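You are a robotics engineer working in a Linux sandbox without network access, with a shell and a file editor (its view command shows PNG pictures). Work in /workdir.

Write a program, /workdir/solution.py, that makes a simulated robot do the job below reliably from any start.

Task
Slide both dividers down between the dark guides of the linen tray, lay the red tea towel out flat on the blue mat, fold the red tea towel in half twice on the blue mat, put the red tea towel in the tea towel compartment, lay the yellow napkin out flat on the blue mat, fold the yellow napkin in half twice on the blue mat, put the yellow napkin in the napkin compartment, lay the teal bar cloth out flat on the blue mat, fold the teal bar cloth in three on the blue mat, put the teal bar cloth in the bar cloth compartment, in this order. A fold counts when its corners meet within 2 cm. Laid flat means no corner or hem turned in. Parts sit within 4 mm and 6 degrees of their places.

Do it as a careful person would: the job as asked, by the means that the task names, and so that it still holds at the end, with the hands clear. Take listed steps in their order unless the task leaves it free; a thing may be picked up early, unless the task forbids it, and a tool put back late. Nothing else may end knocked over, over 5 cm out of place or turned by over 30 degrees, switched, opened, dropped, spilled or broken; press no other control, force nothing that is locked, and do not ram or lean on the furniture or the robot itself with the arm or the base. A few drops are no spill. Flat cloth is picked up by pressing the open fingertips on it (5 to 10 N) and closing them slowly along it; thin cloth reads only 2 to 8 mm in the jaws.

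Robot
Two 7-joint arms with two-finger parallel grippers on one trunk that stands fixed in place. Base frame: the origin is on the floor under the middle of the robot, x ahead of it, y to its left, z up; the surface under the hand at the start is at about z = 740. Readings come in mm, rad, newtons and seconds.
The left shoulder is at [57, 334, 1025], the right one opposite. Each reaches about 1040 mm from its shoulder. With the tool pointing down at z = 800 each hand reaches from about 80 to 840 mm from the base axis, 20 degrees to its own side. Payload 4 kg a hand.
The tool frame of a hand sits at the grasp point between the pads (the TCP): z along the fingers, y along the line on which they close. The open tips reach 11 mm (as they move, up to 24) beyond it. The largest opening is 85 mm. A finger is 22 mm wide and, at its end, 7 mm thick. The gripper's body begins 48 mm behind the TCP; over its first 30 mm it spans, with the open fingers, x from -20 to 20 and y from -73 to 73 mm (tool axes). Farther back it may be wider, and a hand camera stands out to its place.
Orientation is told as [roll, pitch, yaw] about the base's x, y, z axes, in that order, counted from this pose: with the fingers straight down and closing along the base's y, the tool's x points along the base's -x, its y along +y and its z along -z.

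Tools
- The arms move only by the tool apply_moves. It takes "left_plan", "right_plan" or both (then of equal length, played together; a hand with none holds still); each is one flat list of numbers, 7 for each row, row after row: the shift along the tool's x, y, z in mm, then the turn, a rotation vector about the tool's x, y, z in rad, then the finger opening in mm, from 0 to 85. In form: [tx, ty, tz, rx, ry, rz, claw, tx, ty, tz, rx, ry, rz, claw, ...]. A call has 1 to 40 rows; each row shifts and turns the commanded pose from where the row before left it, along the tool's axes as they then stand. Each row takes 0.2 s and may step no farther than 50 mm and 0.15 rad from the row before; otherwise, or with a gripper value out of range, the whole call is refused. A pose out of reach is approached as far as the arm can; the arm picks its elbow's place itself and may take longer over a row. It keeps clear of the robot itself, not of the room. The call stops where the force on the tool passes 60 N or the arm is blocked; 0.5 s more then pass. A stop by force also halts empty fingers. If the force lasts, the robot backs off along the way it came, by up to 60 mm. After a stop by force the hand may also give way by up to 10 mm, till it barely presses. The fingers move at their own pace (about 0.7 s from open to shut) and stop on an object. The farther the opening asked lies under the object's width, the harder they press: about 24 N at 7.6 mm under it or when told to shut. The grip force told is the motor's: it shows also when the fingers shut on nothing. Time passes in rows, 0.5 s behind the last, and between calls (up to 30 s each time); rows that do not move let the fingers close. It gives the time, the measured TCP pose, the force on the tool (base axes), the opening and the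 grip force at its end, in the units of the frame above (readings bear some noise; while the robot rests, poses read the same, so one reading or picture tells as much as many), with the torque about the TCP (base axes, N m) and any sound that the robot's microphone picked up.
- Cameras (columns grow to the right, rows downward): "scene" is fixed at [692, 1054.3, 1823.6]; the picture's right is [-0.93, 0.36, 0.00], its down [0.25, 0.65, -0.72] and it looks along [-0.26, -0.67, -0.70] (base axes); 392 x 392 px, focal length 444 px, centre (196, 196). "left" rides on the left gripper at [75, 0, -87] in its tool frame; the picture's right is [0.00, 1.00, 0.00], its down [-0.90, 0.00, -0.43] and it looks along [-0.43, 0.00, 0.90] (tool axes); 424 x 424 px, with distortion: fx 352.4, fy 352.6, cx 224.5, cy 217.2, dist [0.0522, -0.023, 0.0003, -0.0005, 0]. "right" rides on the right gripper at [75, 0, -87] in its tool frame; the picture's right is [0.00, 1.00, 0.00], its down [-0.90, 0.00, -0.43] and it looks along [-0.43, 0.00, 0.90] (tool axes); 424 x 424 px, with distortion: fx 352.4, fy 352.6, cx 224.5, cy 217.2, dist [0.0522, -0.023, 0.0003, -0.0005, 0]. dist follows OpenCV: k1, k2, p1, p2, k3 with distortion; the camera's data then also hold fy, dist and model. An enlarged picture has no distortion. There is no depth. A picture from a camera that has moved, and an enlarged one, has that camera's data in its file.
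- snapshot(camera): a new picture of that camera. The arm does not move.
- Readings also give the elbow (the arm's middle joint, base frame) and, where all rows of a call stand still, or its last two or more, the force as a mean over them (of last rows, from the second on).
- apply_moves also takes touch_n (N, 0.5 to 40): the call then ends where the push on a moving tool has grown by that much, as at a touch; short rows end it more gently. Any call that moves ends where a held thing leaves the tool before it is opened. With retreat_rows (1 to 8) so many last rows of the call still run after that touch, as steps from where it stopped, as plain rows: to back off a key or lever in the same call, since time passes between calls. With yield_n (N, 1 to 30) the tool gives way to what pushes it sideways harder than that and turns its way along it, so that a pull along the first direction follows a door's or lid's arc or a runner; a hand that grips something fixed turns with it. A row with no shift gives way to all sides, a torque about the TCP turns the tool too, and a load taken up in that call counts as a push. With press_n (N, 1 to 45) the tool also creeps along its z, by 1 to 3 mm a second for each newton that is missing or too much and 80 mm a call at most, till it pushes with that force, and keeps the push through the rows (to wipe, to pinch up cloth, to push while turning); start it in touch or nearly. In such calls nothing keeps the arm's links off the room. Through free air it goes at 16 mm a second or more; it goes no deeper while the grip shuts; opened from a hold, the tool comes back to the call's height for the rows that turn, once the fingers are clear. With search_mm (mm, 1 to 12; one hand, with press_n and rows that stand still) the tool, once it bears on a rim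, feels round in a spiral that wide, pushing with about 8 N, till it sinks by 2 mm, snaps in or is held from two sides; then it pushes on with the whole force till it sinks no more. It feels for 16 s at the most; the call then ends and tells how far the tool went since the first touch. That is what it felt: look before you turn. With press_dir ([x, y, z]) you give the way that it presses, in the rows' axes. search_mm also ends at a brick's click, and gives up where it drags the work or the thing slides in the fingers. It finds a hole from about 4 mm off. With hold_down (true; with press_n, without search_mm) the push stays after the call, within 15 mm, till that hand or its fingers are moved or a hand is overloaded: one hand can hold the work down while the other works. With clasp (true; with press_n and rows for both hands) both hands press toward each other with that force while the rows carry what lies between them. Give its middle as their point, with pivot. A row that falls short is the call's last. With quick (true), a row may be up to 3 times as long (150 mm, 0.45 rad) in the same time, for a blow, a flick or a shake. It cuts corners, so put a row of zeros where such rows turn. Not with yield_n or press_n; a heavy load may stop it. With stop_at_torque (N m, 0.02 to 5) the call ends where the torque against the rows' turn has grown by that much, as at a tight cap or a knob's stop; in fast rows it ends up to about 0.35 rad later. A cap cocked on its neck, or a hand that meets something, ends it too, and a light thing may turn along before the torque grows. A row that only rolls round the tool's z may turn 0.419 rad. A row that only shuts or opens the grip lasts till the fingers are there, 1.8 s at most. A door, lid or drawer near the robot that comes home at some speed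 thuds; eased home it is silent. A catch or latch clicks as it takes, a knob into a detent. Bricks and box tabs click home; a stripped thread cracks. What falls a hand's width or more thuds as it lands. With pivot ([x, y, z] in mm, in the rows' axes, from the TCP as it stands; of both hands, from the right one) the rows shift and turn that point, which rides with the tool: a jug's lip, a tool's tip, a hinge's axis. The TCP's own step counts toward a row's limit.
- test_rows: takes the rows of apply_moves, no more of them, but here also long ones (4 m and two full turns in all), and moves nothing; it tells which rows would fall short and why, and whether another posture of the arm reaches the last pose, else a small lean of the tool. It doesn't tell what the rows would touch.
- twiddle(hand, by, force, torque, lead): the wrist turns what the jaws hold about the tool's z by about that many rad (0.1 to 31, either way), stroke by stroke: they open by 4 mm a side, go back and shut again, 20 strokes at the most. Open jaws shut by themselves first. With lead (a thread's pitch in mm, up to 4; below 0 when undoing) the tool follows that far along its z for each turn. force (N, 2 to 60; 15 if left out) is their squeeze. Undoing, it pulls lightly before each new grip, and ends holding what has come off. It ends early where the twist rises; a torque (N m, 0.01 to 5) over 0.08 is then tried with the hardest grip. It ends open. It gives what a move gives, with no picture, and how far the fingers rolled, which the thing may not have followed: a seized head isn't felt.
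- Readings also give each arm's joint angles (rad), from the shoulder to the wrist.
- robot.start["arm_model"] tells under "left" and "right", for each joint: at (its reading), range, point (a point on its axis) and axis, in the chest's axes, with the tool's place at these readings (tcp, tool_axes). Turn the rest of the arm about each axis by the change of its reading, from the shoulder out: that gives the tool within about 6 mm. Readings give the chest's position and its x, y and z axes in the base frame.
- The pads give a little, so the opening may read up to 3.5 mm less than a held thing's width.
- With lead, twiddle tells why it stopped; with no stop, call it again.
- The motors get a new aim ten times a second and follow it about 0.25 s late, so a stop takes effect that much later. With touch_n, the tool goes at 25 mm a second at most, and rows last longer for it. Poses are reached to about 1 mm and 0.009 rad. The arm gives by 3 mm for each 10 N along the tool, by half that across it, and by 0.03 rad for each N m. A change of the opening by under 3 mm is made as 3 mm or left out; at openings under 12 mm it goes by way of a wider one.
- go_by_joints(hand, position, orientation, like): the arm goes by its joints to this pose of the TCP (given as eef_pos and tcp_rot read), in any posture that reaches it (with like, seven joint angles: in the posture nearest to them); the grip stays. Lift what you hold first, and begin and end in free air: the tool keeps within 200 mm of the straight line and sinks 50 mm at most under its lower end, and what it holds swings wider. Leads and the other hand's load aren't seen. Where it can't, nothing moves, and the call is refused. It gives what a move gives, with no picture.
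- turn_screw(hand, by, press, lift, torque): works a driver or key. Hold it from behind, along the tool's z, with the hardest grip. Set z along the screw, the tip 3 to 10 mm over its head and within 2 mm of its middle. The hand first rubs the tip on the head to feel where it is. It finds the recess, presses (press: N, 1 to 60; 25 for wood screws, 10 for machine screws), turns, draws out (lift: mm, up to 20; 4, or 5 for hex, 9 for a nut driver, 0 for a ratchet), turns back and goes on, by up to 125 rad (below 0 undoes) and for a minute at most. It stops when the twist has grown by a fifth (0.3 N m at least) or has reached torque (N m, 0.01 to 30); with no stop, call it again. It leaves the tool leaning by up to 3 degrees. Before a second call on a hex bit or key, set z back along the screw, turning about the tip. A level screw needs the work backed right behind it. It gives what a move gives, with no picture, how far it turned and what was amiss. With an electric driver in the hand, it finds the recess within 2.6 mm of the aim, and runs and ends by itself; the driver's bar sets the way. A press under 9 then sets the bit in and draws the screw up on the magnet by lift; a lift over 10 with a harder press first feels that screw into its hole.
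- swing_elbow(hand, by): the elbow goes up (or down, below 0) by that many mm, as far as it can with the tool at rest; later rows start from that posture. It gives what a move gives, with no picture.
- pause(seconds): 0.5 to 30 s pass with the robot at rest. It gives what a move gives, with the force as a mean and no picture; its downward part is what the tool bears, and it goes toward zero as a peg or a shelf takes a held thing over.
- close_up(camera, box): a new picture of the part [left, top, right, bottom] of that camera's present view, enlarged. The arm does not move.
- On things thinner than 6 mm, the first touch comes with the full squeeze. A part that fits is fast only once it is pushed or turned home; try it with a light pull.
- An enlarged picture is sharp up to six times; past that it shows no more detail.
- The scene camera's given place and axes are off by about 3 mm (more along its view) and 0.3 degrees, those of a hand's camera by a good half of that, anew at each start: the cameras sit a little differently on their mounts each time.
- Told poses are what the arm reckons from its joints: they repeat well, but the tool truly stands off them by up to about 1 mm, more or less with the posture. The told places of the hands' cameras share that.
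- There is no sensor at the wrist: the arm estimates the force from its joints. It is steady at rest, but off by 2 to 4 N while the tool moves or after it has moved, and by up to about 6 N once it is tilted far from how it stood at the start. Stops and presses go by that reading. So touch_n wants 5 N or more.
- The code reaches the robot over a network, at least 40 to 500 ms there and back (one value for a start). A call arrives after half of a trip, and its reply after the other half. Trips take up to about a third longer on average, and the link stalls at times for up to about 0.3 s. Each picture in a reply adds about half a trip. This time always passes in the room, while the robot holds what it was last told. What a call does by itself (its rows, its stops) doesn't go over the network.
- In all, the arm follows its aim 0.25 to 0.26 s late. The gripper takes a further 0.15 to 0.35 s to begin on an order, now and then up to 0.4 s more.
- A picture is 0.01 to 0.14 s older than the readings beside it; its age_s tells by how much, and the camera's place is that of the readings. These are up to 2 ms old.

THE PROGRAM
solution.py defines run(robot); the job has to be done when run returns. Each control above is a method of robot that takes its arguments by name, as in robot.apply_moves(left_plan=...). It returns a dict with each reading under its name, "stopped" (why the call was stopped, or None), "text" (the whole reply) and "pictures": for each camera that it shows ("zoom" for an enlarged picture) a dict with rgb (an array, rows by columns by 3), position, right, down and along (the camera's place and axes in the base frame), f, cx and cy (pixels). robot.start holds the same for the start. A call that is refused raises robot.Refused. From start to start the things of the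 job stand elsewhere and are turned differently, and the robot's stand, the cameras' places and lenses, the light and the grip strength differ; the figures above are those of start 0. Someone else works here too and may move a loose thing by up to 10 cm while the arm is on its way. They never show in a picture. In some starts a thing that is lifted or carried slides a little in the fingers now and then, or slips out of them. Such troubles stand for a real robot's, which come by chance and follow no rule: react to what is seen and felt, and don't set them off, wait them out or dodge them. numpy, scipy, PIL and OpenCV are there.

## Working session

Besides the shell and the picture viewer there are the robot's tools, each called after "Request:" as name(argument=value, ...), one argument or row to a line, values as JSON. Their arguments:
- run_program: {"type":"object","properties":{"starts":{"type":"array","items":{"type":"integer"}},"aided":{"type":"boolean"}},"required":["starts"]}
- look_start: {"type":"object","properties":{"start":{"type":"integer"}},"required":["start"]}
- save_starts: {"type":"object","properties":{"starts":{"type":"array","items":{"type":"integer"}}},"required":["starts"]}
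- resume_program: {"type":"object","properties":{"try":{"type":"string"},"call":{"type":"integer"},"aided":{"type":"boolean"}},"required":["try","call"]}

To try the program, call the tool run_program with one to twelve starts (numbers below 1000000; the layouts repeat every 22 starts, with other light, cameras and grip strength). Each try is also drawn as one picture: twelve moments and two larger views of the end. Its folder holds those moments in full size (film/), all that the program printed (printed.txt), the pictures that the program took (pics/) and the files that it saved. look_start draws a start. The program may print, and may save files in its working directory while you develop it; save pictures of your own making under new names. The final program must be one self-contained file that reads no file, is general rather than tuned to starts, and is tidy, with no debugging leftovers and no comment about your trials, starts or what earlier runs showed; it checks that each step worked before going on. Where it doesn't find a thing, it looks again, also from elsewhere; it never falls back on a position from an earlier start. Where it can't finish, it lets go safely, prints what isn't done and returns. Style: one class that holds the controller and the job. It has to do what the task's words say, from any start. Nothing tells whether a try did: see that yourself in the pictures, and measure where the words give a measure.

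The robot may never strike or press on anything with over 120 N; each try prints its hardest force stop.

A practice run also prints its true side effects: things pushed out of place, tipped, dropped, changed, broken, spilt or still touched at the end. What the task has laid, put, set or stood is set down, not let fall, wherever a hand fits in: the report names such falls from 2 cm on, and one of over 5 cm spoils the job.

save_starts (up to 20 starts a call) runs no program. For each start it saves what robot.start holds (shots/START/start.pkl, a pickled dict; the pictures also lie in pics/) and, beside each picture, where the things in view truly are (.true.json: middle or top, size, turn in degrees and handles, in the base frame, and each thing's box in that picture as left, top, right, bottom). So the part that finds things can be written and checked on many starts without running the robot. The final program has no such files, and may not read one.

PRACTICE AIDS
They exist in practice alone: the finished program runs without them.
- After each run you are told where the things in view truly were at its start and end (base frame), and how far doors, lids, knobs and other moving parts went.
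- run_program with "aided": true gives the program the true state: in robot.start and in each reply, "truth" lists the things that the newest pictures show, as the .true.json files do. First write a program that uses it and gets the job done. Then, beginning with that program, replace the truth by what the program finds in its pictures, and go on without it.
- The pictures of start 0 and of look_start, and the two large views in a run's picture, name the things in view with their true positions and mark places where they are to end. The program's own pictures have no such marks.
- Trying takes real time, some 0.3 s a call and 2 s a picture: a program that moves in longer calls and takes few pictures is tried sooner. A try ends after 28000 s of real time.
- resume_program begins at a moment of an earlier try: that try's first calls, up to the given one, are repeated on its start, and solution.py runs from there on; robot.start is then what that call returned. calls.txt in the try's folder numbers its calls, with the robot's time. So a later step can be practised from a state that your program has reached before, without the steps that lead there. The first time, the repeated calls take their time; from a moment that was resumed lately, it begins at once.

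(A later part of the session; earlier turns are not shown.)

```bash
cd /workdir/dev; wc -l *.py; cat p1_head.py
```

```text
   128 base.py
    10 corners.py
    83 dbg.py
    17 fit_true.py
   876 job.py
   655 job_v1.py
   314 p1_head.py
   302 p2_core.py
   243 p3_cloth.py
    17 p4_fold.py
     4 peeks.py
     6 rows.py
    18 sheet.py
    32 show.py
    94 vis.py
  2799 total
"""Fit the dividers into the linen tray, then spread, fold and put away three cloths.

Lengths are in mm and angles in rad, in the base frame.  A pose is the vector
[x, y, z, yaw, lean_x, lean_y]: the place of the shut fingertips, the turn about the vertical
(not wrapped, as the wrist cannot pass its stop) and the way in which the wrist leans over.
"""
import itertools

import cv2
import numpy as np
from scipy import ndimage, optimize
from scipy.spatial.transform import Rotation

HANDS = ("left", "right")
SIDE = {"left": 1, "right": -1}
OTHER = {"left": "right", "right": "left"}
SHOULDER = {"left": np.array([58., 334., 1025.]), "right": np.array([58., -334., 1025.])}
UPPER_ARM, FOREARM, HAND = 421.0, 314.0, 334.0
REACH = (270.0, 715.0)      # shoulder to wrist, with a margin
TIP = 24.5                  # shut fingertips beyond the TCP
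DOWN = np.diag([-1., 1., -1.])
OUTWARD = 1.5 * np.pi       # yaw (times SIDE) with the camera on the hand's own side
# Balls that cover a hand: x, y, z from the fingertips along the tool's axes, and the radius.
HAND_BALLS = np.array([[0, 24, -10, 14], [0, -24, -10, 14], [0, 36, -50, 20], [0, -36, -50, 20], [0, 40, -85, 28],
                       [0, -40, -85, 28], [0, 0, -120, 55], [62, 0, -130, 35], [40, 20, -190, 38], [40, -20, -190, 38],
                       [0, 0, -190, 52], [0, 0, -255, 50], [0, 0, -HAND, 55]], float)
ARM_RADII = np.r_[HAND_BALLS[:, 3], [55.] * 4]

MAT_SIZE = np.array([360., 480.])
MAT_TINT = np.array([-0.27, 0.245])
CLOTHS = {
    "red": dict(name="red tea towel", size=(412., 273.)),
    "yellow": dict(name="yellow napkin", size=(275., 275.)),
    "teal": dict(name="teal bar cloth", size=(247., 247.)),
}


class Stuck(Exception):
    """A step could not be done."""


# ---------------------------------------------------------------------- geometry

def unit(v):
    v = np.asarray(v, float)
    return v / max(np.linalg.norm(v), 1e-9)


def cross(a, b):
    return a[..., 0] * b[..., 1] - a[..., 1] * b[..., 0]


def normal(v):
    return np.array([-v[1], v[0]])


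def heading(angle):
    return np.array([np.cos(angle), np.sin(angle)])


def bearing(v):
    return np.arctan2(v[1], v[0])


def wrapped(angle, period=2 * np.pi):
    return (angle + period / 2) % period - period / 2


def pose_at(xy, z, yaw, lean=(0., 0.)):
    return np.array([xy[0], xy[1], z, yaw, lean[0], lean[1]], float)


def at_height(pose, z):
    return pose_at(pose, z, pose[3], pose[4:])


def shifted(pose, by):
    return pose + np.r_[by, np.zeros(6 - len(by))]


def axes_of(pose):
    c, s = np.cos(pose[3]), np.sin(pose[3])
    return cv2.Rodrigues(np.array([-pose[5], pose[4], 0.]))[0] @ np.array([[-c, -s, 0], [-s, c, 0], [0, 0, -1.]])


def wrist_of(hand, pose):
    """The wrist's place as seen from the shoulder."""
    return pose[:3] - HAND * axes_of(pose)[:, 2] - SHOULDER[hand]


def wrist_room(hand, pose):
    """How far the hand may still turn before the last joint meets its stop."""
    turn = SIDE[hand] * (pose[3] - bearing(wrist_of(hand, pose)))
    return min(turn, 2 * np.pi - turn)


def yaws_across(hand, xy, across):
    """The yaws at which a hand's fingers close along a direction, the one with most room first."""
    middle = bearing(np.asarray(xy) - SHOULDER[hand][:2]) + SIDE[hand] * np.pi
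    best = middle + wrapped(bearing(across) - np.pi / 2 - middle, np.pi)
    return best, best - np.copysign(np.pi, best - middle)


def arm_of(hand, pose):
    """The middles of the balls that cover an arm, and by how many mm the pose overtaxes it."""
    axes = axes_of(pose)
    balls = pose[:3] + HAND_BALLS[:, :3] @ axes.T
    span = np.linalg.norm(balls[-1] - SHOULDER[hand])
    toward = (balls[-1] - SHOULDER[hand]) / span
    along = min((span ** 2 + UPPER_ARM ** 2 - FOREARM ** 2) / (2 * span), UPPER_ARM)
    elbow = SHOULDER[hand] + along * toward + np.sqrt(UPPER_ARM ** 2 - along ** 2) * unit([0, 0, 1] - toward[2] * toward)
    bend = np.arccos(np.clip(unit(balls[-1] - elbow) @ axes[:, 2], -1, 1))
    forearm = balls[-1] + np.outer([0.25, 0.5, 0.75, 1], elbow - balls[-1])
    return np.vstack([balls, forearm]), [REACH[0] - span, span - REACH[1], 200 * (bend - 1.92)]


def gap_between(first, second):
    return (np.linalg.norm(first[:, None] - second, axis=2) - ARM_RADII[:, None] - ARM_RADII).min()


def faults(poses, gap=12.0):
    """By how many mm poses are out of reach, or bring the two arms too close together."""
    arms = [arm_of(hand, pose) for hand, pose in poses.items()]
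    excess = [value for _, strains in arms for value in strains]
    if len(arms) == 2:
        excess.append(gap - gap_between(arms[0][0], arms[1][0]))
    return np.maximum(excess, 0)


def tip_rise(opening):
    """How far the fingertips draw back as they open."""
    return 57 * (1 - np.sqrt(1 - (opening / 114 - 0.1) ** 2))


def eased(poses, rocking=1.0):
    """The poses, leaning as little as frees them of faults, and the cost of it (inf if nothing does).

    `rocking` weighs a lean that lifts one fingertip above the other."""
    def leaning(x):
        return {hand: pose + np.r_[0, 0, 0, 0, a * heading(pose[3]) + b / rocking * normal(heading(pose[3]))]
                for (hand, pose), (a, b) in zip(poses.items(), x.reshape(-1, 2))}

    x = np.zeros(2 * len(poses))
    if faults(poses).max() > 0:
        x = optimize.least_squares(lambda x: np.r_[x, faults(leaning(x)) / 2], x, max_nfev=25, xtol=1e-3, ftol=1e-3).x
    leant = leaning(x)
    room = min(wrist_room(hand, pose) for hand, pose in leant.items())
    if faults(leant).max() > 4 or room < 0.05 or np.abs(x).max() > (0.42 if rocking > 10 else 0.9):
        return leant, np.inf
    return leant, x @ x + max(0, 0.4 - room)


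def eased_way(stations):
    """Ease each (poses, rocking) of a way; gives the poses and the summed cost."""
    way, total = [], 0.0
    for poses, rocking in stations:
        poses, cost = eased(poses, rocking)
        way.append(poses)
        total += cost * (4 if rocking > 10 else 1)
        if total == np.inf:
            break
    return way, total


def best_way(drafts, tries=4):
    """Of drafts (stations, price), the eased way that costs least, and its cost."""
    rough = [price + sum(faults(poses).sum() for poses, _ in stations[::2] + stations[-1:]) / 400 for stations, price in drafts]
    best = None, np.inf
    for index in np.argsort(rough):
        stations, price = drafts[index]
        if tries and price < best[1] - 0.05 and min(wrist_room(h, p) for poses, _ in stations for h, p in poses.items()) > 0:
            way, cost = eased_way(stations)
            best = min(best, (way, cost + price), key=lambda option: option[1])
            tries -= 1
    return best


# ---------------------------------------------------------------------- pictures

def project(pic, points):
    """Pixels of points in the base frame."""
    d = np.asarray(points, float) - pic["position"]
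    depth = np.maximum(d @ pic["along"], 1.0)
    x, y = d @ pic["right"] / depth, d @ pic["down"] / depth
    if "dist" in pic:
        k1, k2, p1, p2, k3 = pic["dist"]
        r2 = np.minimum(x * x + y * y, 1.5)
        gain = 1 + r2 * (k1 + r2 * (k2 + r2 * k3))
        x, y = x * gain + 2 * p1 * x * y + p2 * (r2 + 2 * x * x), y * gain + p1 * (r2 + 2 * y * y) + 2 * p2 * x * y
    return np.stack([pic["cx"] + pic["f"] * x, pic["cy"] + pic.get("fy", pic["f"]) * y], -1)


def sample(pic, xy, z):
    """Tint and brightness at a 2-D array of places on a level, and where these are in view."""
    pixels = project(pic, np.dstack([xy, np.broadcast_to(z, xy.shape[:2])])).astype(np.float32) - 0.5
    seen = cv2.remap(pic["clear"], pixels, None, cv2.INTER_NEAREST) > 0
    return cv2.remap(pic["tint"], pixels, None, cv2.INTER_LINEAR), seen


def grid(middle, half, step=1.0):
    spans = [m + np.arange(-h, h, step) for m, h in zip(middle, np.broadcast_to(half, 2))]
    return np.dstack(np.meshgrid(*spans, indexing="ij"))


def tint_of(rgb):
    """Log red/green and log blue/green, counted from the table's grey, and log brightness."""
    level = np.log(cv2.GaussianBlur(rgb.astype(np.float32), (0, 0), 0.7) + 4)
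    tint = level[..., [0, 2]] - level[..., 1:2]
    lit = tint[level[..., 1] > np.log(35)]
    grey = np.array([0.07, -0.06])
    for spread in (0.13, 0.06, 0.04):
        near = np.concatenate([t[np.abs(t - grey).max(1) < spread] for t in (lit, lit - MAT_TINT)])
        if len(near) > 500:
            grey = np.median(near, 0)
    return np.dstack([tint - grey, level[..., 1]]).astype(np.float32)


def colour_masks(tint, colour):
    """Where a colour may be, and where it surely is."""
    red, blue = tint[..., 0], tint[..., 1]
    if colour == "blue":
        near = np.abs(tint[..., :2] - MAT_TINT).max(-1)
        return near < 0.12, near < 0.05
    if colour == "teal":
        return (red < -0.2) & (blue < 0.02 - 0.25 * red) & (blue > -0.2), (red < -0.45) & (np.abs(blue) < 0.15)
    if colour == "yellow":
        return (blue < -0.2) & (red > 0.02) & (red < -0.75 * blue), (blue < -0.8) & (red < -0.4 * blue) & (red > 0)
    maybe = (blue > -0.16 - 0.15 * red) & (blue < -0.045 + 0.35 * np.maximum(red - 0.03, 0)) & (red > -0.02)
    return maybe, (red > 0.6) & (blue > -0.25)


def main_part(mask, votes):
    """The joined part of a mask that holds most of the votes, with its holes filled."""
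    labels, count = ndimage.label(mask)
    return ndimage.binary_fill_holes(labels == 1 + np.bincount(labels[votes], minlength=count + 2)[1:].argmax())


def patch_of(pic, colour, places, z):
    """The main patch of a colour on a grid of places (None without one), and the grid's seen part."""
    tint, seen = sample(pic, places, z)
    maybe, sure = colour_masks(tint, colour)
    step = places[1, 0, 0] - places[0, 0, 0]
    kernel = np.ones((3, 3), np.uint8)
    sure &= seen
    maybe &= seen & (cv2.distanceTransform((~sure).astype(np.uint8), cv2.DIST_L2, 3) * step < 24)
    maybe = cv2.morphologyEx(cv2.morphologyEx(maybe.astype(np.uint8), cv2.MORPH_OPEN, kernel), cv2.MORPH_CLOSE, kernel)
    patch = main_part(maybe, sure)
    return (patch if (patch & sure).sum() * step ** 2 > 300 else None), seen


def outline_of(mask, places):
    """A patch's outline, anticlockwise, at steps of 1 mm."""
    contour = max(cv2.findContours(mask.astype(np.uint8), cv2.RETR_EXTERNAL, cv2.CHAIN_APPROX_NONE)[0], key=len)[:, 0]
    points = ndimage.gaussian_filter1d(places[contour[:, 1], contour[:, 0]], 1.0, axis=0, mode="wrap")
    if cross(points, np.roll(points, -1, 0)).sum() < 0:
        points = points[::-1]
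    points = np.vstack([points, points[:1]])
    run = np.r_[0, np.cumsum(np.linalg.norm(np.diff(points, axis=0), axis=1))]
    steps = np.arange(0, run[-1], 1.0)
    return np.c_[np.interp(steps, run, points[:, 0]), np.interp(steps, run, points[:, 1])]


def corners_of(outline):
    """The outline's pointed places, each with its angle and the smooth runs that leave it."""
    count = len(outline)
    before, after = outline - np.roll(outline, 10, 0), np.roll(outline, -10, 0) - outline
    turn = np.arctan2(cross(before, after), (before * after).sum(1))
    corners = []
    for index in np.flatnonzero((turn > 0.6) & (turn == ndimage.maximum_filter1d(turn, 21, mode="wrap"))):
        lines, runs = [], []
        for way in (1, -1):
            edge = outline[(index + way * np.arange(max(40, min(400, count // 2)))) % count]
            middle = edge[4:22].mean(0)
            along = np.linalg.svd(edge[4:22] - middle)[2][0]
            lines.append((middle, along * np.sign(along @ (edge[21] - edge[4]))))
            course = np.unwrap(bearing((edge[14:] - edge[4:-10]).T))
            kinks = np.flatnonzero((np.abs(course[10:] - course[:-10]) > 0.4) | (np.abs(course[10:] - course[5]) > 0.6))
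            runs.append(kinks[0] + 19 if len(kinks) else len(edge))
        (first, ahead), (second, back) = lines
        angle = np.arctan2(cross(ahead, back), ahead @ back)
        if not 0.3 < angle < 2.6:
            continue
        tip = first + ahead * cross(second - first, back) / cross(ahead, back)
        gap = np.linalg.norm(outline[(index + np.arange(-6, 7)) % count] - tip, axis=1).min()
        corners.append(dict(index=index, tip=tip if gap < 4 else outline[index], angle=angle, gap=gap,
                            inward=unit(ahead + back), runs=runs, height=None))
    return corners


def lifted(pic, xy, z, height):
    """The place at another height on the line of sight to a place."""
    eye = pic["position"]
    return eye[:2] + (xy - eye[:2]) * (eye[2] - height) / (eye[2] - z)


def quad_of(outline):
    """The four corners, anticlockwise, of the straight-sided figure that fits an outline, and the worst misfit."""
    quad = cv2.boxPoints(cv2.minAreaRect(outline.astype(np.float32))).astype(float)
    if cross(quad[1] - quad[0], quad[2] - quad[1]) < 0:
        quad = quad[::-1]
    for _ in range(2):
        sides = np.roll(quad, -1, 0) - quad
        off = np.array([cross(unit(side), outline - start) for start, side in zip(quad, sides)])
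        lines = []
        for k in range(4):
            points = outline[np.abs(off).argmin(0) == k]
            if len(points) < 10:
                return quad, np.inf
            lines.append(cv2.fitLine(points.astype(np.float32), cv2.DIST_L1, 0, 0.01, 0.01).ravel().astype(float))
        quad = np.array([a[2:] + a[:2] * cross(b[2:] - a[2:], b[:2]) / cross(a[:2], b[:2])
                         for a, b in zip(np.roll(lines, 1, 0), lines)])
    return quad, np.abs(off).min(0).max()
```

```bash
cd /workdir/dev; cat p2_core.py
```

```text
class LinenJob:
    def __init__(self, robot):
        self.robot = robot
        self.reading = robot.start
        self.grip = {hand: 85.0 for hand in HANDS}
        self.mount = {hand: np.zeros(6) for hand in HANDS}
        self.mat = np.array([440., 0.])
        self.mat_turn = 0.0
        self.level = 742.0
        self.obstacles = []
        self.random = np.random.default_rng(0)

    # ------------------------------------------------------------------ moving

    def pose(self, hand):
        axes = Rotation.from_euler("xyz", self.reading[hand + "_tcp_rot"]).as_matrix() @ DOWN
        up = -axes[:, 2]
        pose = pose_at(self.reading[hand + "_eef_pos"], 0, 0, unit(up[:2]) * np.arctan2(np.hypot(*up[:2]), up[2]))
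        pose[:3] = self.reading[hand + "_eef_pos"] - TIP * up
        closing = DOWN @ axes_of(pose).T @ axes[:, 1]
        by_joint = bearing(wrist_of(hand, pose)) + SIDE[hand] * (np.pi - self.reading[hand + "_joint angles"][6])
        pose[3] = by_joint + wrapped(bearing(closing) - np.pi / 2 - by_joint)
        return pose

    def poses(self, hands=HANDS):
        return {hand: self.pose(hand) for hand in hands}

    def force(self, hand):
        return np.array(self.reading.get(hand + "_mean force", self.reading[hand + "_force"]))

    def width(self, hand):
        return self.reading[hand + "_gripper_width"]

    def play(self, path, grips=None, **options):
        """Play a list of poses for one or both hands, one row each.  True if it was played to its end."""
        for first in range(0, len(path), 40):
            plans = {}
            for hand in path[0]:
                rows, last = [], self.pose(hand)
                for number, poses in enumerate(path[first:first + 40], first):
                    axes, then = axes_of(last), axes_of(poses[hand])
                    shift = poses[hand][:3] - TIP * then[:, 2] - last[:3] + TIP * axes[:, 2]
                    if grips is not None:
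                        self.grip[hand] = np.broadcast_to(grips, len(path))[number]
                    rows += [*axes.T @ shift, *Rotation.from_matrix(axes.T @ then).as_rotvec(), self.grip[hand]]
                    last = poses[hand]
                plans[hand + "_plan"] = [float(value) for value in rows]
            self.reading = self.robot.apply_moves(**plans, **options)
            if self.reading["stopped"] or "out of reach" in self.reading["text"]:
                return False
        return True

    def path_through(self, stations, step=44.0):
        """Evenly paced rows from where the hands are, straight from station to station."""
        path = [self.poses(stations[0])]
        for station in stations:
            last = path[-1]
            changes = [station[hand] - last[hand] for hand in station]
            count = int(np.ceil(max(max(np.linalg.norm(c[:3]) / step, np.linalg.norm(c[3:]) / 0.135, 1) for c in changes)))
            path += [{hand: last[hand] + (station[hand] - last[hand]) * (k + 1) / count for hand in station} for k in range(count)]
        return path[1:]

    def move(self, *stations, grip=None, step=44.0, **options):
        return self.play(self.path_through(stations, step), grip, **options)

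    def nudge(self, hands, by, **options):
        return self.move({hand: shifted(self.pose(hand), by) for hand in hands}, **options)

    def set_fingers(self, hands, *openings, **options):
        self.play([self.poses(hands)] * len(openings), openings, **options)

    def rest_pose(self, hand):
        return pose_at((400, SIDE[hand] * 400 + SIDE[hand] * max(0, SIDE[hand] * self.mat[1])), self.level + 300, SIDE[hand] * OUTWARD)

    def route(self, goals):
        """Rows to the goals, clear of the table's things and of each other; a hand with no goal makes way."""
        safe = self.level + 95
        now = self.poses()
        rest = {hand: self.rest_pose(hand) for hand in HANDS}
        raised = {hand: at_height(pose, max(pose[2], safe)) for hand, pose in now.items()}

        def parted(poses):
            apart = 30 * unit(poses["left"][:2] - poses["right"][:2]) + [0, 110]
            return {hand: shifted(pose, SIDE[hand] * apart) for hand, pose in poses.items()}

        options = []
        for end in [dict(raised, **goals), dict(rest, **goals)] if len(goals) == 1 else [goals]:
            over = {hand: at_height(pose, max(pose[2], safe)) for hand, pose in end.items()}
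            for detour in ([], [parted(raised)], [parted(over)], [parted(raised), parted(over)], [parted(raised), rest, parted(over)]):
                stations = [raised] + detour + [over, end]
                kept = [s for s, last in zip(stations, [now] + stations) if max(np.abs(s[h] - last[h]).max() for h in HANDS) > 0.01]
                path = self.path_through(kept or [now])
                excess = np.array([faults(poses, 45) for poses in path])
                risk = (excess[:, -1] ** 2).sum() / 150 + np.maximum(excess[:, :-1] - 15, 0).sum() / 30
                options.append((risk + len(path), path))
                if risk < 1:
                    break
        return min(options, key=lambda option: option[0])[1]

    def travel(self, goals, grip=None):
        """Take the hands to their goals, by way of their rest poses if need be.  True once they are there."""
        for again in (False, True):
            if again:
                self.nudge(HANDS, [0, 0, 20])
                for hand in HANDS:
                    self.move({hand: shifted(self.pose(hand), [0, SIDE[hand] * 120])})
                self.move({hand: self.rest_pose(hand) for hand in HANDS})
            path = self.route(goals)
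            if not self.play(path, grip) and not self.reading["stopped"]:
                self.move(path[-1], grip=grip)
            if all(np.linalg.norm(self.pose(hand)[:3] - goal[:3]) < 5 for hand, goal in goals.items()):
                return True
        return False

    def take_posture(self, hand):
        """Bring an arm to its own side, elbow up, with the wrist well clear of its stops."""
        pose = self.rest_pose(hand)
        self.reading = self.robot.go_by_joints(hand=hand, position=(pose[:3] + [0, 0, TIP]).tolist(),
                                               orientation=[0., 0., wrapped(pose[3])], like=[-0.2, 0.2, 0., 1.55, 0., 1.4, -1.57])

    # ------------------------------------------------------------------ seeing

    def develop(self, pic, camera):
        """A picture with its tints, its part that no finger hides, and its camera's true place."""
        pic = dict(pic, camera=camera, tint=tint_of(pic["rgb"]), clear=np.ones(pic["rgb"].shape[:2], np.uint8))
        pic["clear"][[0, -1]] = pic["clear"][:, [0, -1]] = 0
        if camera in HANDS:
            pose = self.pose(camera)
            for way in (1, -1):
                pad = self.width(camera) / 2 - 2
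                finger = [(x, way * y, z) for x in (-14, 14) for y, z in ((pad, 0), (pad + 16, 0), (pad, -45), (pad + 45, -50))]
                pixels = project(pic, pose[:3] + np.array(finger) @ axes_of(pose).T)
                cv2.fillConvexPoly(pic["clear"], cv2.convexHull(np.round(pixels).astype(np.int32)), 0)
            pic = self.remounted(pic, self.mount[camera])
        return pic

    @staticmethod
    def remounted(pic, error):
        axes = np.array([pic["right"], pic["down"], pic["along"]]).T
        right, down, along = (axes @ Rotation.from_rotvec(error[3:] / 1000).as_matrix()).T
        return dict(pic, position=pic["position"] + axes @ error[:3], right=right, down=down, along=along)

    def picture(self, camera):
        return self.develop(self.robot.snapshot(camera=camera)["pictures"][camera], camera)

    def view_poses(self, hands, middle, apart=130.0, height=330.0):
        """Poses high over a place, from which each camera looks in from its hand's own side."""
        return eased({hand: pose_at(middle + [0, SIDE[hand] * apart], self.level + height, SIDE[hand] * OUTWARD) for hand in hands})[0]

    def mat_rim(self, pic, reach):
        """Points of the mat's rim in a picture, as lines of sight in the camera's axes, and their sides."""
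        sights, sides = [], []
        across = np.arange(-reach, reach + 0.1, 0.25)
        for side in range(4):
            out = heading(self.mat_turn + side * np.pi / 2)
            depth, length = MAT_SIZE[side % 2] / 2, MAT_SIZE[1 - side % 2] / 2
            feet = self.mat + depth * out + np.arange(10 - length, length - 9, 8)[:, None] * normal(out)
            tint, seen = sample(pic, feet[:, None] + across[:, None] * out, self.level)
            blue = tint[..., :2] @ MAT_TINT / (MAT_TINT @ MAT_TINT)
            odd = np.abs(cross(tint[..., :2], unit(MAT_TINT))).max(1)
            inner, outer = blue[:, :8].mean(1), blue[:, -8:].mean(1)
            good = seen.all(1) & (np.abs(inner - 1) < 0.2) & (np.abs(outer) < 0.2) & (odd < 0.08)
            share = (blue > (inner * 0.55 + outer * 0.45)[:, None]).mean(1)
            rim = feet[good] + (2 * share[good, None] - 1) * reach * out
            rays = np.c_[rim, np.full(len(rim), self.level)] - pic["position"]
            sights.append(rays @ np.array([pic["right"], pic["down"], pic["along"]]).T)
            sides += [side] * len(rim)
        return np.vstack(sights), np.array(sides, int)

    def fit_mat(self, pics):
        """Fit the mat's place, and how each hand's camera sits on its mount, to the mat's rim."""
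        for reach in (14, 5):
            rims = [self.mat_rim(self.remounted(pic, self.mount[pic["camera"]]), reach) for pic in pics]

            def misfit(x):
                errors = [x[3:4] / 3, x[4:] / np.tile([0.5] * 3 + [0.8] * 3, 2)]
                for pic, (sights, sides) in zip(pics, rims):
                    cam = self.remounted(pic, x[4:].reshape(2, 6)[HANDS.index(pic["camera"])])
                    rays = sights @ np.array([cam["right"], cam["down"], cam["along"]])
                    out = heading(x[2] / 1000 + sides * np.pi / 2).T
                    from_outside = out @ (cam["position"][:2] - x[:2]) > MAT_SIZE[sides % 2] / 2
                    drop = self.level - 2 * from_outside - cam["position"][2]
                    points = cam["position"][:2] + rays[:, :2] * (drop / rays[:, 2])[:, None]
                    blur = x[3] * drop / 400
                    errors.append((((points - x[:2]) * out).sum(1) - MAT_SIZE[sides % 2] / 2 - blur) / 1.5)
                return np.concatenate(errors)

            if len(set(np.concatenate([sides for _, sides in rims]))) < 3:
                return False
            guess = np.r_[self.mat, self.mat_turn * 1000, 0, self.mount["left"], self.mount["right"]]
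            x = optimize.least_squares(misfit, guess, loss="soft_l1").x
            self.mat, self.mat_turn = x[:2], x[2] / 1000
            self.mount = dict(zip(HANDS, x[4:].reshape(2, 6)))
        return True

    def feel_level(self):
        """Learn the mat's height by setting both hands' fingertips on it."""
        poses = {hand: pose_at(self.mat + [0, SIDE[hand] * 90], self.level + 25, SIDE[hand] * OUTWARD) for hand in HANDS}
        self.travel(poses, 20)
        self.set_fingers(HANDS, *[20] * 14, press_n=8)
        pressed = [self.pose(hand)[2] for hand in HANDS if self.force(hand)[2] > 5]
        if pressed:
            self.level = min(pressed) + 0.5

    def find_mat(self):
        """Find the mat, and use its rim to learn how the hands' cameras really sit."""
        places = grid((500, 0), (400, 800), 2.0)
        pics = [self.picture(camera) for camera in ("scene",) + HANDS]
        for _ in range(4):
            patches = [patch_of(pic, "blue", places, self.level)[0] for pic in pics]
            blue = np.any([np.zeros(places.shape[:2], bool)] + [p for p in patches if p is not None], 0)
            if blue.any():
                middle, size, turn = cv2.minAreaRect(places[blue].astype(np.float32))
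                self.mat, self.mat_turn = np.array(middle), wrapped(np.radians(turn), np.pi / 2)
                if np.abs(np.sort(size) - MAT_SIZE).max() < 25:
                    break
            self.travel(self.view_poses(HANDS, self.mat))
            pics = [self.picture(hand) for hand in HANDS]
        else:
            raise Stuck("the blue mat is not to be seen")
        self.feel_level()
        pics = []
        for x, y, height, yaw in ((130, 215, 105, 1.5), (40, 130, 285, 1.0), (-110, 225, 105, 0.5), (-40, 170, 285, 1.5)):
            poses = {hand: pose_at(self.mat + [x, SIDE[hand] * y], self.level + height, SIDE[hand] * yaw * np.pi) for hand in HANDS}
            self.travel(eased(poses)[0], 85)
            pics += [self.picture(hand) for hand in HANDS]
        if not self.fit_mat(pics):
            raise Stuck("the rim of the blue mat is not to be seen")

    def on_mat(self, points, margin=0.0):
        offsets = np.atleast_2d(points) - self.mat
        along = heading(self.mat_turn)
        return (np.abs(np.c_[offsets @ along, offsets @ normal(along)]) < MAT_SIZE / 2 + margin).all()

    def shape_in(self, pics, colour, middle):
        """A cloth's outline and corners where all the pictures agree on it, or None."""
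        places = grid(middle, 300)
        views = [(pic, *patch_of(pic, colour, places, self.level + 2)) for pic in pics]
        views = [view for view in views if view[1] is not None]
        if not views:
            return None
        seen = np.any([seen for _, _, seen in views], 0)
        mask = seen & np.all([patch | ~ndimage.binary_erosion(seen, iterations=3) for _, patch, seen in views], 0)
        mask &= np.any([patch for _, patch, _ in views], 0)
        if mask.sum() < 1000:
            return None
        mask = main_part(mask, mask)
        seen[[0, -1]] = seen[:, [0, -1]] = False
        outline = outline_of(mask, places)
        shape = dict(outline=outline, corners=corners_of(outline), area=mask.sum(), middle=places[mask].mean(0),
                     whole=not (mask & ndimage.binary_dilation(~seen, iterations=4)).any())
        if len(views) == 2:
            self.gauge_heights(shape["corners"], [(pic, corners_of(outline_of(patch, places))) for pic, patch, _ in views])
        return shape

    def gauge_heights(self, corners, views):
        """Give a height to each corner that both views show."""
        heights = np.arange(-4, 45, 0.5)
        for corner in corners:
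            rays = []
            for pic, twins in views:
                twins = [t for t in twins if t["inward"] @ corner["inward"] > 0.7 and np.linalg.norm(t["tip"] - corner["tip"]) < 25]
                if twins:
                    tip = min((t["tip"] for t in twins), key=lambda tip: np.linalg.norm(tip - corner["tip"]))
                    rays.append(lifted(pic, tip, self.level + 2, self.level + heights[:, None]))
            if len(rays) == 2:
                apart = np.linalg.norm(rays[0] - rays[1], axis=1)
                if apart.min() < 5:
                    corner["height"] = heights[apart.argmin()]

    def find_cloth(self, colour):
        """Roughly where a cloth lies: by the scene camera, else by looking the table over."""
        places = grid((560, 0), (360, 950), 3.0)

        def spotted(pic):
            mask = patch_of(pic, colour, places, self.level + 10)[0]
            return None if mask is None else places[mask].mean(0)

        middle = spotted(self.picture("scene"))
        for across, x in itertools.product((330, 60, -200, 560), (600, 380)):
            if middle is not None:
                return middle
            hand = "left" if self.mat[1] + across > 0 else "right"
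            self.travel(self.view_poses([hand], np.array([x, self.mat[1] + across]), 40), 85)
            middle = spotted(self.picture(hand))
        if middle is None:
            raise Stuck(f"the {CLOTHS[colour]['name']} is not to be seen")
        return middle

    def look_at_mat(self, colour):
        """The shape of a cloth that lies on the mat, from both hands' cameras; None if it is not there."""
        middle = self.mat
        for _ in range(2):
            self.travel(self.view_poses(HANDS, middle), 85)
            shape = self.shape_in([self.picture(hand) for hand in HANDS], colour, middle)
            if shape is None or not self.on_mat(shape["middle"]):
                return None
            if shape["whole"]:
                break
            middle = shape["middle"]
        return shape
```

```bash
cd /workdir/dev; cat p3_cloth.py p4_fold.py; cat build.sh; cat dbg.py; cat rep.sh; cat ../solution.py
```

```text
    # ------------------------------------------------------------------ handling cloth

    def pinch(self, poses, opening=30.0, lift=(0, 0, 30)):
        """Pinch the cloth at the given poses and raise it a little.  True if every hand has it."""
        def at(height):
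            return {hand: at_height(pose, self.level + height + 11 * np.sin(np.linalg.norm(pose[4:])) - tip_rise(opening))
                    for hand, pose in poses.items()}

        if not self.travel(eased(at(65), 20)[0], opening) or not self.move(at(32)):
            return False
        self.move(at(7), step=5, touch_n=7)
        if any(self.pose(hand)[2] > pose[2] and self.force(hand)[2] > 4 for hand, pose in at(16).items()):
            return False
        self.set_fingers(poses, *[opening] * 4, *np.arange(opening - 5, 12, -5), 0, press_n=10)
        self.nudge(poses, lift)
        return self.holds(poses)

    def holds(self, hands):
        return all(self.width(hand) > 0.6 for hand in hands)

    def let_go(self, hands, opening=36.0):
        self.set_fingers(hands, opening)
        self.nudge(hands, [0, 0, 60], step=30)

    def give_up_hold(self, hands):
        """Trail whatever the hands still hold down on the mat, and let go."""
        empty = [hand for hand in hands if not self.holds([hand])]
        for hand in empty:
            self.let_go([hand])
        held = self.poses([hand for hand in hands if hand not in empty])
        if held:
            middle, height = np.split(np.mean([pose[:3] for pose in held.values()], 0) - [0, 0, self.level], [2])
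            toward = unit(self.mat - middle) * min(height[0] - 15, np.linalg.norm(self.mat - middle) + 100) * (height[0] > 70)
            lowered = {hand: at_height(shifted(pose, toward), self.level + 15) for hand, pose in held.items()}
            self.move(eased(lowered)[0], step=30)
            self.let_go(held)

    def plan_drag(self, hand, spot, across, colour):
        """A way to pinch one spot, let the cloth hang from it and trail it out along the mat, with its cost."""
        length = np.hypot(*CLOTHS[colour]["size"]) - 30
        end = self.mat + [10, -SIDE[hand] * min(length / 2, 205)]
        top = end + [0, SIDE[hand] * (length + 20)]
        drafts = []
        for yaw in yaws_across(hand, spot, across):
            stations = [(pose_at(spot, self.level, yaw), 20), (pose_at(spot, self.level + 60, yaw), 20),
                        (pose_at((3 * spot + top) / 4, self.level + 0.7 * length, yaw), 1),
                        (pose_at(top, self.level + length + 10, SIDE[hand] * np.pi), 1),
                        (pose_at((top + end) / 2, self.level + length / 2 + 10, SIDE[hand] * np.pi), 1),
                        (pose_at(end, self.level + 10, SIDE[hand] * np.pi), 1.5)]
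            drafts.append(([({hand: pose}, rocking) for pose, rocking in stations], 0))
        return best_way(drafts)

    def drag_out(self, way, opening):
        hands = list(way[0])
        self.travel({OTHER[hands[0]]: self.rest_pose(OTHER[hands[0]])})
        if self.pinch(way[0], opening) and self.move(*way[2:4]) and self.move(*way[4:], step=38):
            self.let_go(hands)
            return True
        self.give_up_hold(hands)
        return False

    def landings(self, width, depth, strict):
        """The ways to trail a cloth of this width and depth down on the mat: (way, end, price)."""
        found = []
        for side in range(4):
            trail = heading(self.mat_turn + side * np.pi / 2)
            length, breadth = MAT_SIZE[side % 2], MAT_SIZE[1 - side % 2]
            room = np.maximum(np.roll([length - depth, breadth - width], side) / 2 - 30, 0)
            middle = self.mat + np.clip([420, 0] - self.mat, -room, room)
            overhang = max(depth - length + 20, 0) + max(width - breadth + 20, 0)
            price = overhang / (10 if strict else 80) + 0.15 * (side % 2)
            found.append((trail, middle + trail * (min(depth, length - 20) / 2 - 22), price))
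        return found

    def plan_lay(self, spots, inward, span, landings, profile):
        """A way to lift a cloth by two spots, hold them `span` apart and trail it down, with its cost.

        The cloth lies toward `inward`.  The profile gives the way down as (distance to go, height, lean)."""
        drafts = []
        for (left, right), (trail, end, price) in itertools.product((spots, spots[::-1]), landings):
            line, centre = left - right, (left + right) / 2
            outward = -np.sign(cross(line, inward)) * normal(line)
            turn = wrapped(bearing(trail) - bearing(outward))
            top, height, slack = end - profile[0][0] * trail, profile[0][1], np.linalg.norm(line) - 4
            keys = [(centre, 0, 0, slack + 4, 0, 20), (centre, 60, 0, slack + 4, 0, 20),
                    ((2 * centre + top) / 3, max(height * 0.6, 80), 0.25, slack, 0, 1),
                    ((centre + 2 * top) / 3, height * 0.9, 0.65, slack, 0, 1), (top, height, 1, slack, 0, 1)]
            keys += [(end - back * trail, z, 1, span, lean, 1 if back else 4) for back, z, lean in profile]
            for yaws in itertools.product(yaws_across("left", left, outward), yaws_across("right", right, outward)):
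                stations = [({hand: pose_at(middle + SIDE[hand] * apart / 2 * heading(bearing(line) + turn * share),
                                            self.level + z, yaw + turn * share, lean * trail)
                              for hand, yaw in zip(HANDS, yaws)}, rocking) for middle, z, share, apart, lean, rocking in keys]
                drafts.append((stations, price + 0.1 * abs(turn)))
        return best_way(drafts)

    def line_of_hands(self):
        return self.pose("left")[:2] - self.pose("right")[:2]

    def tension(self):
        return (self.force("right") - self.force("left"))[:2] @ unit(self.line_of_hands()) / 2

    def stretch(self, longest):
        """Part the hands till the cloth between them is just taut; gives by how much they have parted."""
        line = self.line_of_hands()
        for _ in range(3):
            room = longest - np.linalg.norm(self.line_of_hands())
            parted = {hand: shifted(self.pose(hand), SIDE[hand] * room / 2 * unit(line)) for hand in HANDS}
            if room < 5 or self.move(parted, step=5, touch_n=5) or self.tension() > 1.8 or not self.holds(HANDS):
                break
        return self.line_of_hands() - line - (1.5 * np.clip(self.tension(), 0, 14) + 2) * unit(line)

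    def lay_by_two(self, way, opening, longest=None):
        """Follow a way from plan_lay; with `longest`, the span is found by pulling."""
        if self.pinch(way[0], opening) and self.move(*way[2:6]):
            if longest:
                more = self.stretch(longest)
                way = way[:5] + [eased({hand: shifted(pose_at(pose, pose[2], pose[3]), SIDE[hand] * more / 2)
                                        for hand, pose in poses.items()}, 2)[0] for poses in way[5:]]
            if self.move(*way[5:], step=34):
                self.let_go(HANDS)
                return True
        self.give_up_hold(HANDS)
        return False

    # ------------------------------------------------------------------ spreading

    INSET = 15

    @staticmethod
    def trueness(corner):
        """Log odds that a corner of the outline is one of the cloth's own, lying open."""
        height = 8 if corner["height"] is None else np.clip(corner["height"], 2, 14)
        return (2.2 - 6.9 * max(corner["angle"] - 1.66, 0) - 1.75 * max(1.48 - corner["angle"], 0) + 0.2 * min(corner["gap"], 5)
                - 0.24 * height + 0.6 * np.log(min(min(corner["runs"]), 150) / 50))

    @staticmethod
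    def hem_spot(outline, corner, way, distance):
        """The spot for a pinch across the outline at a distance from a corner, and the way inward there."""
        before, at, after = outline[(corner["index"] + way * (int(distance) + np.array([-6, 0, 6]))) % len(outline)]
        inward = way * normal(unit(after - before))
        return at + 14 * inward, inward

    def corner_spot(self, outline, corner, way):
        return self.hem_spot(outline, corner, way, max(min(self.INSET, corner["runs"][way < 0] - 8), 15 / np.tan(min(corner["angle"], 1.6) / 2)))

    def flat_quad(self, shape, colour, leeway=0.0):
        """The corners of a cloth that lies flat on the mat, else None."""
        quad, misfit = quad_of(shape["outline"])
        sides = np.sort(np.linalg.norm(quad - np.roll(quad, 1, 0), axis=1))
        blunt = max(np.linalg.norm(shape["outline"] - corner, axis=1).min() for corner in quad)
        short = np.repeat(CLOTHS[colour]["size"][::-1], 2) - sides
        flat = shape["whole"] and max(misfit, blunt) < 8 + leeway and np.abs(short).max() < 16 + leeway and self.on_mat(quad, 3)
        return quad if flat else None

    def drag_by_corner(self, shape, colour, hands):
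        """Trail the cloth out by the best of its corners that a hand can get at."""
        holds = [(min(max(self.trueness(corner), -3), 1) + self.random.normal(0, 0.7), *self.corner_spot(shape["outline"], corner, way), 32)
                 for corner, way in itertools.product(shape["corners"], (1, -1))]
        holds += [(self.random.normal(-3, 1), shape["middle"], heading(angle), 50) for angle in (0, np.pi / 2)]
        best = -np.inf, None, None
        for (promise, spot, across, opening), hand in itertools.product(sorted(holds, key=lambda hold: -hold[0]), hands):
            if promise > best[0] and self.is_free(spot):
                way, cost = self.plan_drag(hand, spot, across, colour)
                best = max(best, (promise - 3 * cost, way, opening), key=lambda option: option[0])
        if best[1] is None:
            raise Stuck(f"the {CLOTHS[colour]['name']} is out of reach")
        return self.drag_out(*best[1:])

    def is_free(self, spot):
        """Whether fingers can come down on a spot: on the table, and clear of the tray and the divider rest."""
        return spot[0] > self.mat[0] - MAT_SIZE[0] / 2 - 5 and all(
            cv2.pointPolygonTest(box.astype(np.float32), tuple(map(float, spot)), True) < -28 for box in self.obstacles)

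    def fetch(self, colour):
        """Bring a cloth from wherever it lies onto the mat."""
        middle = self.find_cloth(colour)
        hand = "left" if middle[1] > -100 else "right"
        for _ in range(2):
            self.travel(self.view_poses([hand], middle, 10), 85)
            shape = self.shape_in([self.picture(hand)], colour, middle)
            if shape is None:
                return False
            if shape["whole"]:
                break
            middle = shape["middle"]
        return self.drag_by_corner(shape, colour, HANDS if abs(middle[1]) < 100 else [hand])

    def holds_for(self, shape, colour):
        """Pairs of spots to lay the cloth down by: (promise, spots, inward, span, width, depth, longest)."""
        corners, outline = shape["corners"], shape["outline"]
        long, short = CLOTHS[colour]["size"]
        for corner, way in itertools.product(corners, (1, -1)):
            odds, run = self.trueness(corner), corner["runs"][way < 0]
            ends = [(way * (c["index"] - corner["index"]) % len(outline), c) for c in corners if c is not corner]
            length, end = min(ends, key=lambda entry: entry[0], default=(0, corner))
            side = min((long, short), key=lambda side: abs(side - length))
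            chord = end["tip"] - corner["tip"]
            whole = -22 < length - side < 14 and np.linalg.norm(chord) > length - 25 and run > length - 80
            if whole and min(odds, self.trueness(end)) > -1:
                spots = [self.hem_spot(outline, corner, way, at)[0] for at in (self.INSET, length - self.INSET)]
                span = min(length, side) - 2 * self.INSET
                yield 4 + odds + self.trueness(end), spots, way * normal(chord), span, side, long + short - side, None
            elif run > 85 + self.INSET - 15 and corner["angle"] > 1.1:
                far = min(run - 22, (long if run > short + 10 else short) - 20)
                spots = [self.hem_spot(outline, corner, way, at)[0] for at in (self.INSET, far)]
                depth = max(np.hypot(long + short - side, side - far) for side in (long, short) if side > far)
                yield odds + 2.5 * np.log(far / 70), spots, way * normal(spots[1] - spots[0]), far - self.INSET - 1, far + 100, depth, None
        for first, second in itertools.combinations(corners, 2):
            line = second["tip"] - first["tip"]
            inward = normal(line) * np.sign(normal(line) @ (shape["middle"] - first["tip"]) + 1e-6)
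            spots = [max((self.corner_spot(outline, c, way) for way in (1, -1)), key=lambda spot: abs(spot[1] @ inward))[0] for c in (first, second)]
            apart = np.linalg.norm(spots[0] - spots[1])
            odds = sorted(max(self.trueness(c), -3) for c in (first, second))
            if 100 < apart < long + 10:
                yield 0.5 * odds[1] + 0.7 * odds[0] - 1, spots, inward, apart - 4, 330, 0.85 * np.hypot(long, short), np.hypot(long, short)

    def open_further(self, shape, colour, whim):
        """Lay the cloth down anew by the places that promise most; `whim` lets chance have a say."""
        holds = [(hold[0] + self.random.normal(0, whim), *hold[1:]) for hold in self.holds_for(shape, colour)]
        best = -1.5, None, None
        for promise, spots, inward, span, width, depth, longest in sorted(holds, key=lambda hold: -hold[0]):
            if promise > best[0] and all(self.is_free(spot) for spot in spots):
                profile = [(depth + 15, depth + 5, 0), (depth / 2 + 8, depth / 2 + 5, 0), (0, 6, 0)]
                way, cost = self.plan_lay(spots, inward, span, self.landings(width, depth, width in CLOTHS[colour]["size"]), profile)
                best = max(best, (promise - cost, way, longest), key=lambda option: option[0])
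        if best[1] is None:
            return self.drag_by_corner(shape, colour, HANDS)
        return self.lay_by_two(best[1], 32 if best[2] else 30, best[2])

    def spread(self, colour, tries=16):
        """Lay a cloth out flat on the mat; gives its corners."""
        self.fetch(colour)
        for count in range(tries):
            shape = self.look_at_mat(colour)
            if shape is None:
                self.fetch(colour)
                continue
            quad = self.flat_quad(shape, colour, np.clip(count - 3, 0, 6))
            if quad is not None:
                return quad
            self.open_further(shape, colour, 0.3 + 0.1 * count)
        raise Stuck(f"the {CLOTHS[colour]['name']} does not lie flat")

    # ------------------------------------------------------------------ folding

    @staticmethod
    def facing(quad, way):
        """A figure's corners, beginning with the two of the side that lies farthest along a way."""
        return np.roll(quad, -np.argmax((quad + np.roll(quad, -1, 0)) @ way), 0)

    def plan_halving(self, quad, trail, opening, offset, profile):
        """A way to lift a cloth by the line halfway along `trail` and lay it down doubled, with its cost."""
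        quad = self.facing(quad, trail)
        middles = (quad[[0, 1]] + quad[[3, 2]]) / 2
        along = unit(middles[1] - middles[0])
        spots = middles + [13 * along, -13 * along] + offset * normal(along)
        depth, width = np.linalg.norm(quad[0] + quad[1] - quad[2] - quad[3]) / 4, np.linalg.norm(middles[1] - middles[0])
        landing = max(self.landings(width, depth + 40, True), key=lambda landing: landing[0] @ trail)
        return self.plan_lay(spots, -trail, width - 27, [landing], profile(depth - opening / 2 + 4))

#!/bin/bash
cd /workdir/dev && cat p[0-9]_*.py > job.py && python3 -c "import job"
"""Logging wrapper around the job class (development only)."""
import os, time, pickle, traceback, functools
import numpy as np
import job
from job import *
np.set_printoptions(precision=2, suppress=True, linewidth=200)
def short(v):
        if 'outline' in v: return f"<shape area {v['area']} whole {v['whole']} mid {np.round(v['middle'])}>"
        if 'rgb' in v: return '<pic>'
        return '{' + ', '.join(f'{k}: {short(x)}' for k, x in v.items()) + '}'
    if isinstance(v, (list, tuple)): return '[' + ', '.join(short(x) for x in v[:8]) + ']'
    if isinstance(v, (float, np.floating)): return f'{v:.2f}'
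    return str(v)
class Spy:
    def __init__(s, robot, owner): s._r = robot; s._o = owner; s.start = robot.start; s.Refused = robot.Refused; s.calls = 0
    def __getattr__(s, name):
        f = getattr(s._r, name)
        def call(**kw):
            s.calls += 1
            try: r = f(**kw)
            except s.Refused as e:
                s._o.log('REFUSED', name, e); raise
            if r.get('pictures') and r.get('truth'): s._o.truth = r['truth']
            if name not in ('snapshot', 'close_up'):
                notes = [l[:170] for l in r['text'].split('\n') if not l.startswith(('left_', 'right_', 'time_s', 'chest', 'every row')) and 'joints allow' not in l]
                n = max([len(kw.get(h + '_plan', [])) // 7 for h in HANDS])
                hs = [h for h in HANDS if h + '_plan' in kw or kw.get('hand') == h]
                st = [f"{h[0]}{np.round(r[h + '_eef_pos']).astype(int)} w{r[h + '_gripper_width']} F{np.round(r[h + '_force'], 1)}" for h in hs if h + '_eef_pos' in r]
                if 'time_s' in r: s._o.now = r['time_s']
                s._o.log('    .', name[:5], n, {k: v for k, v in kw.items() if k in ('touch_n', 'press_n', 'quick', 'yield_n', 'search_mm')} or '', *st, *notes)
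            return r
        return call
TRACE = 'find_mat fetch drag_out lay_by_two stretch pinch look_at_mat spread fold fold_over give_up_hold put_away fit_divider'.split()
class Debug(LinenJob):
    def __init__(s, robot):
        s.t0 = time.time(); s.now = 0; s.truth = robot.start.get('truth'); s.nshot = 0; s.depth = 0; s.stack = []
        super().__init__(Spy(robot, s))
        for name in dir(LinenJob):
            if name in TRACE: setattr(s, name, s.traced(name, getattr(s, name)))
    def traced(s, name, f):
        def g(*a, **k):
            s.log('>', name, *[short(x[0] if isinstance(x, list) and x and isinstance(x[0], dict) else x) for x in a]); s.stack.append(name)
            try: r = f(*a, **k)
            finally: s.stack.pop()
            if name == 'look_at_mat' and r:
                s.log('  T', s.true(a[0], True))
                with open(f'look{s.nshot:03d}.pkl', 'wb') as fh: pickle.dump(dict(colour=a[0], shape={k: v for k, v in r.items() if k != 'pic'}, truth=s.true(a[0]), level=s.level, mat=s.mat, shots=(s.nshot - 1, s.nshot)), fh)
            if name == 'look_at_mat' and r:
                q, m = quad_of(r['outline']); s.log('  Q', np.round(q).astype(int).tolist(), 'sides', np.round(np.linalg.norm(q - np.roll(q, 1, 0), axis=1)), 'misfit %.1f' % m, 'blunt', np.array([np.linalg.norm(r['outline'] - c, axis=1).min() for c in q]).round(1), [c['height'] for c in r['corners']])
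            elif r is not None: s.log('<', name, short(r))
            return r
        return g
    def true(s, name, brief=False):
        r = [t for t in s.truth or [] if name in t['name']]
        if not r: return None
        return (r[0].get('lies_open'), r[0].get('top_z'), np.array(r[0]['own_corners']).astype(int).tolist()) if brief else r[0]
    def log(s, *a):
        with open('log.txt', 'a') as f: print(f"[{getattr(getattr(s, 'robot', None), 'calls', 0):3d} {s.now:5.0f} {time.time() - s.t0:4.0f}]", *a, file=f)
    def develop(s, pic, camera):
        out = super().develop(pic, camera); s.nshot += 1
        with open(f"shot{s.nshot:03d}_{s.stack[-1] if s.stack else ''}.pkl", 'wb') as f:
            pickle.dump(dict(pic={k: v for k, v in out.items() if k != 'tint'}, truth=s.truth, level=s.level, mat=s.mat, pose={h: s.pose(h) for h in HANDS}), f)
        return out
def start_number(): return int(os.getcwd().split('start')[-1].split('_')[0])
def guarded(c, f):
    try: f()
    except Exception as e:
        c.log('EXC', traceback.format_exc()); print('EXC', repr(e))

def save_state(c):
    with open('state.pkl', 'wb') as f: pickle.dump({k: getattr(c, k) for k in ('mat', 'mat_turn', 'level', 'mount')}, f)
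def load_state(c, run):
    c.__dict__.update(pickle.load(open(f'/workdir/runs/{run}/state.pkl', 'rb')))

def peek(c, tag, cams):
    import cv2
    ims = []
    for cam in cams:
        r = c.robot.snapshot(camera=cam); ims.append(cv2.resize(r['pictures'][cam]['rgb'], (424, 424)))
    c.npeek = getattr(c, 'npeek', 0) + 1
    im = np.clip(np.vstack(ims) * 1.3, 0, 255).astype(np.uint8); cv2.putText(im, tag, (5, 20), 0, .7, (255, 255, 255), 2)
    cv2.imwrite(f'peek{c.npeek:02d}.png', im[..., ::-1])
#!/bin/bash
# rep.sh RUN PEEKCOLS SCALE : peeks above, looks below
cd /workdir; r=${1:-$(ls runs | tail -1)}
grep -E "RES|PK|EXC|cost|stopp|REFUS" runs/$r/log.txt | cut -c1-230
python3 - $r ${2:-4} ${3:-0.6} <<'P'
import sys; sys.path.insert(0,'/workdir/dev')
from show import *
r,cols,sc=sys.argv[1],int(sys.argv[2]),float(sys.argv[3]); n=int(424*sc)
ims=[]
P=[cv2.imread(f)[...,::-1] for f in sorted(glob.glob(f'/workdir/runs/{r}/peek*.png'))]
for k in range(max([len(p)//424 for p in P],default=0)): ims+=[cv2.resize(p[424*k:424*k+424],(n,n),interpolation=cv2.INTER_AREA) for p in P if len(p)>424*k]
for f in sorted(glob.glob(f'/workdir/runs/{r}/look*.pkl'))[1:]:
    red='red' in pickle.load(open(f,'rb'))['colour']
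    ims.append(cv2.resize(look(f,half=230 if red else 150,step=(460 if red else 300)/n,label=False),(n,n)))
tile(ims,cols)
P
import sys; sys.path.insert(0, '/workdir/dev')
from dbg import *
def run(robot):
    n = start_number(); c = Debug(robot); load_state(c, f'008_start{n}')
    colour = 'yellow'; h = 'right'
    def look(tag):
        s = c.look_at_mat(colour); T = c.true(colour); c.log('RES', tag, T['own_corners'], T['top_z']); return quad_of(s['outline'])[0]
    def pk(tag, cams=('right',)): peek(c, tag, cams); c.log('PK', tag, c.true(colour, True), c.width(h))
    def halve(q, t, opening, offset):
        k = np.argmax((q + np.roll(q, -1, 0)) @ t); q = np.roll(q, -k, 0)
        t = unit(q[0] + q[1] - q[2] - q[3]); D = np.linalg.norm(q[0] + q[1] - q[2] - q[3]) / 4; hang = D - opening / 2 + 4
        spot = q.mean(0) - offset * t; yaw = yaws_across(h, spot, t)[0]
        c.travel({'left': c.rest_pose('left')})
        c.pinch({h: pose_at(spot, c.level, yaw)}, opening, (0, 0, 0.1)); pk('shut')
        end = spot + t * 50
        P = lambda back, z, tilt=0: {h: pose_at(end - t * back, c.level + z, yaw, tilt * t)}
        c.move(P(50, 60), P(hang + 70, hang + 25)); pk('top')
        c.move(P(hang + 70, hang + 10), P(hang + 25, hang - 30, .3), P(hang - 35, hang - 30, .5), P(0, 14, .8), step=30); pk('end')
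        c.let_go([h], 24); pk('up')
    def carry(q, t, opening, goal):
        k = np.argmax((q + np.roll(q, -1, 0)) @ t); q = np.roll(q, -k, 0)
        inward = normal(unit(q[1] - q[0])); D = np.linalg.norm(q[3] + q[2] - q[0] - q[1]) / 2
        spot = (q[0] + q[1]) / 2 + (opening / 2 - 3) * inward; hang = D - opening + 8
        yaw = yaws_across(h, spot, inward)[0]; yaw2 = yaw + wrapped(bearing(-t) - bearing(inward))
        end = goal + t * (hang - D / 2); floor = 748
        c.travel({'left': c.rest_pose('left')})
        c.pinch({h: pose_at(spot, c.level, yaw)}, opening, (0, 0, 20), inward); pk('lift')
        c.move({h: pose_at(spot + inward * hang * 0.7, c.level + hang + 75, yaw)}); pk('hang')
        wall = goal - t * 87
        c.move({h: pose_at(wall - t * 40, floor + hang + 70, yaw2)}, {h: pose_at(wall - t * 30, floor + hang + 5, yaw2)}, {h: pose_at(wall + t * 45, floor + 70, yaw2)}, step=30); pk('rim')
        c.move({h: pose_at(end + 10 * t, floor + 35, yaw2)}, {h: pose_at(end + 10 * t, floor + 8, yaw2)}, step=25); pk('end')
        c.let_go([h], 36); pk('up')
        c.travel(c.view_poses([h], goal, 30, 200), 85); pk('view')
    def go():
        t = np.array([-1., 0])
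        q = look('start'); halve(q, t, 72, -3); q = look('2'); carry(q, t, 32, np.array([575 + 238 - 87., -460]))
    guarded(c, go)
```

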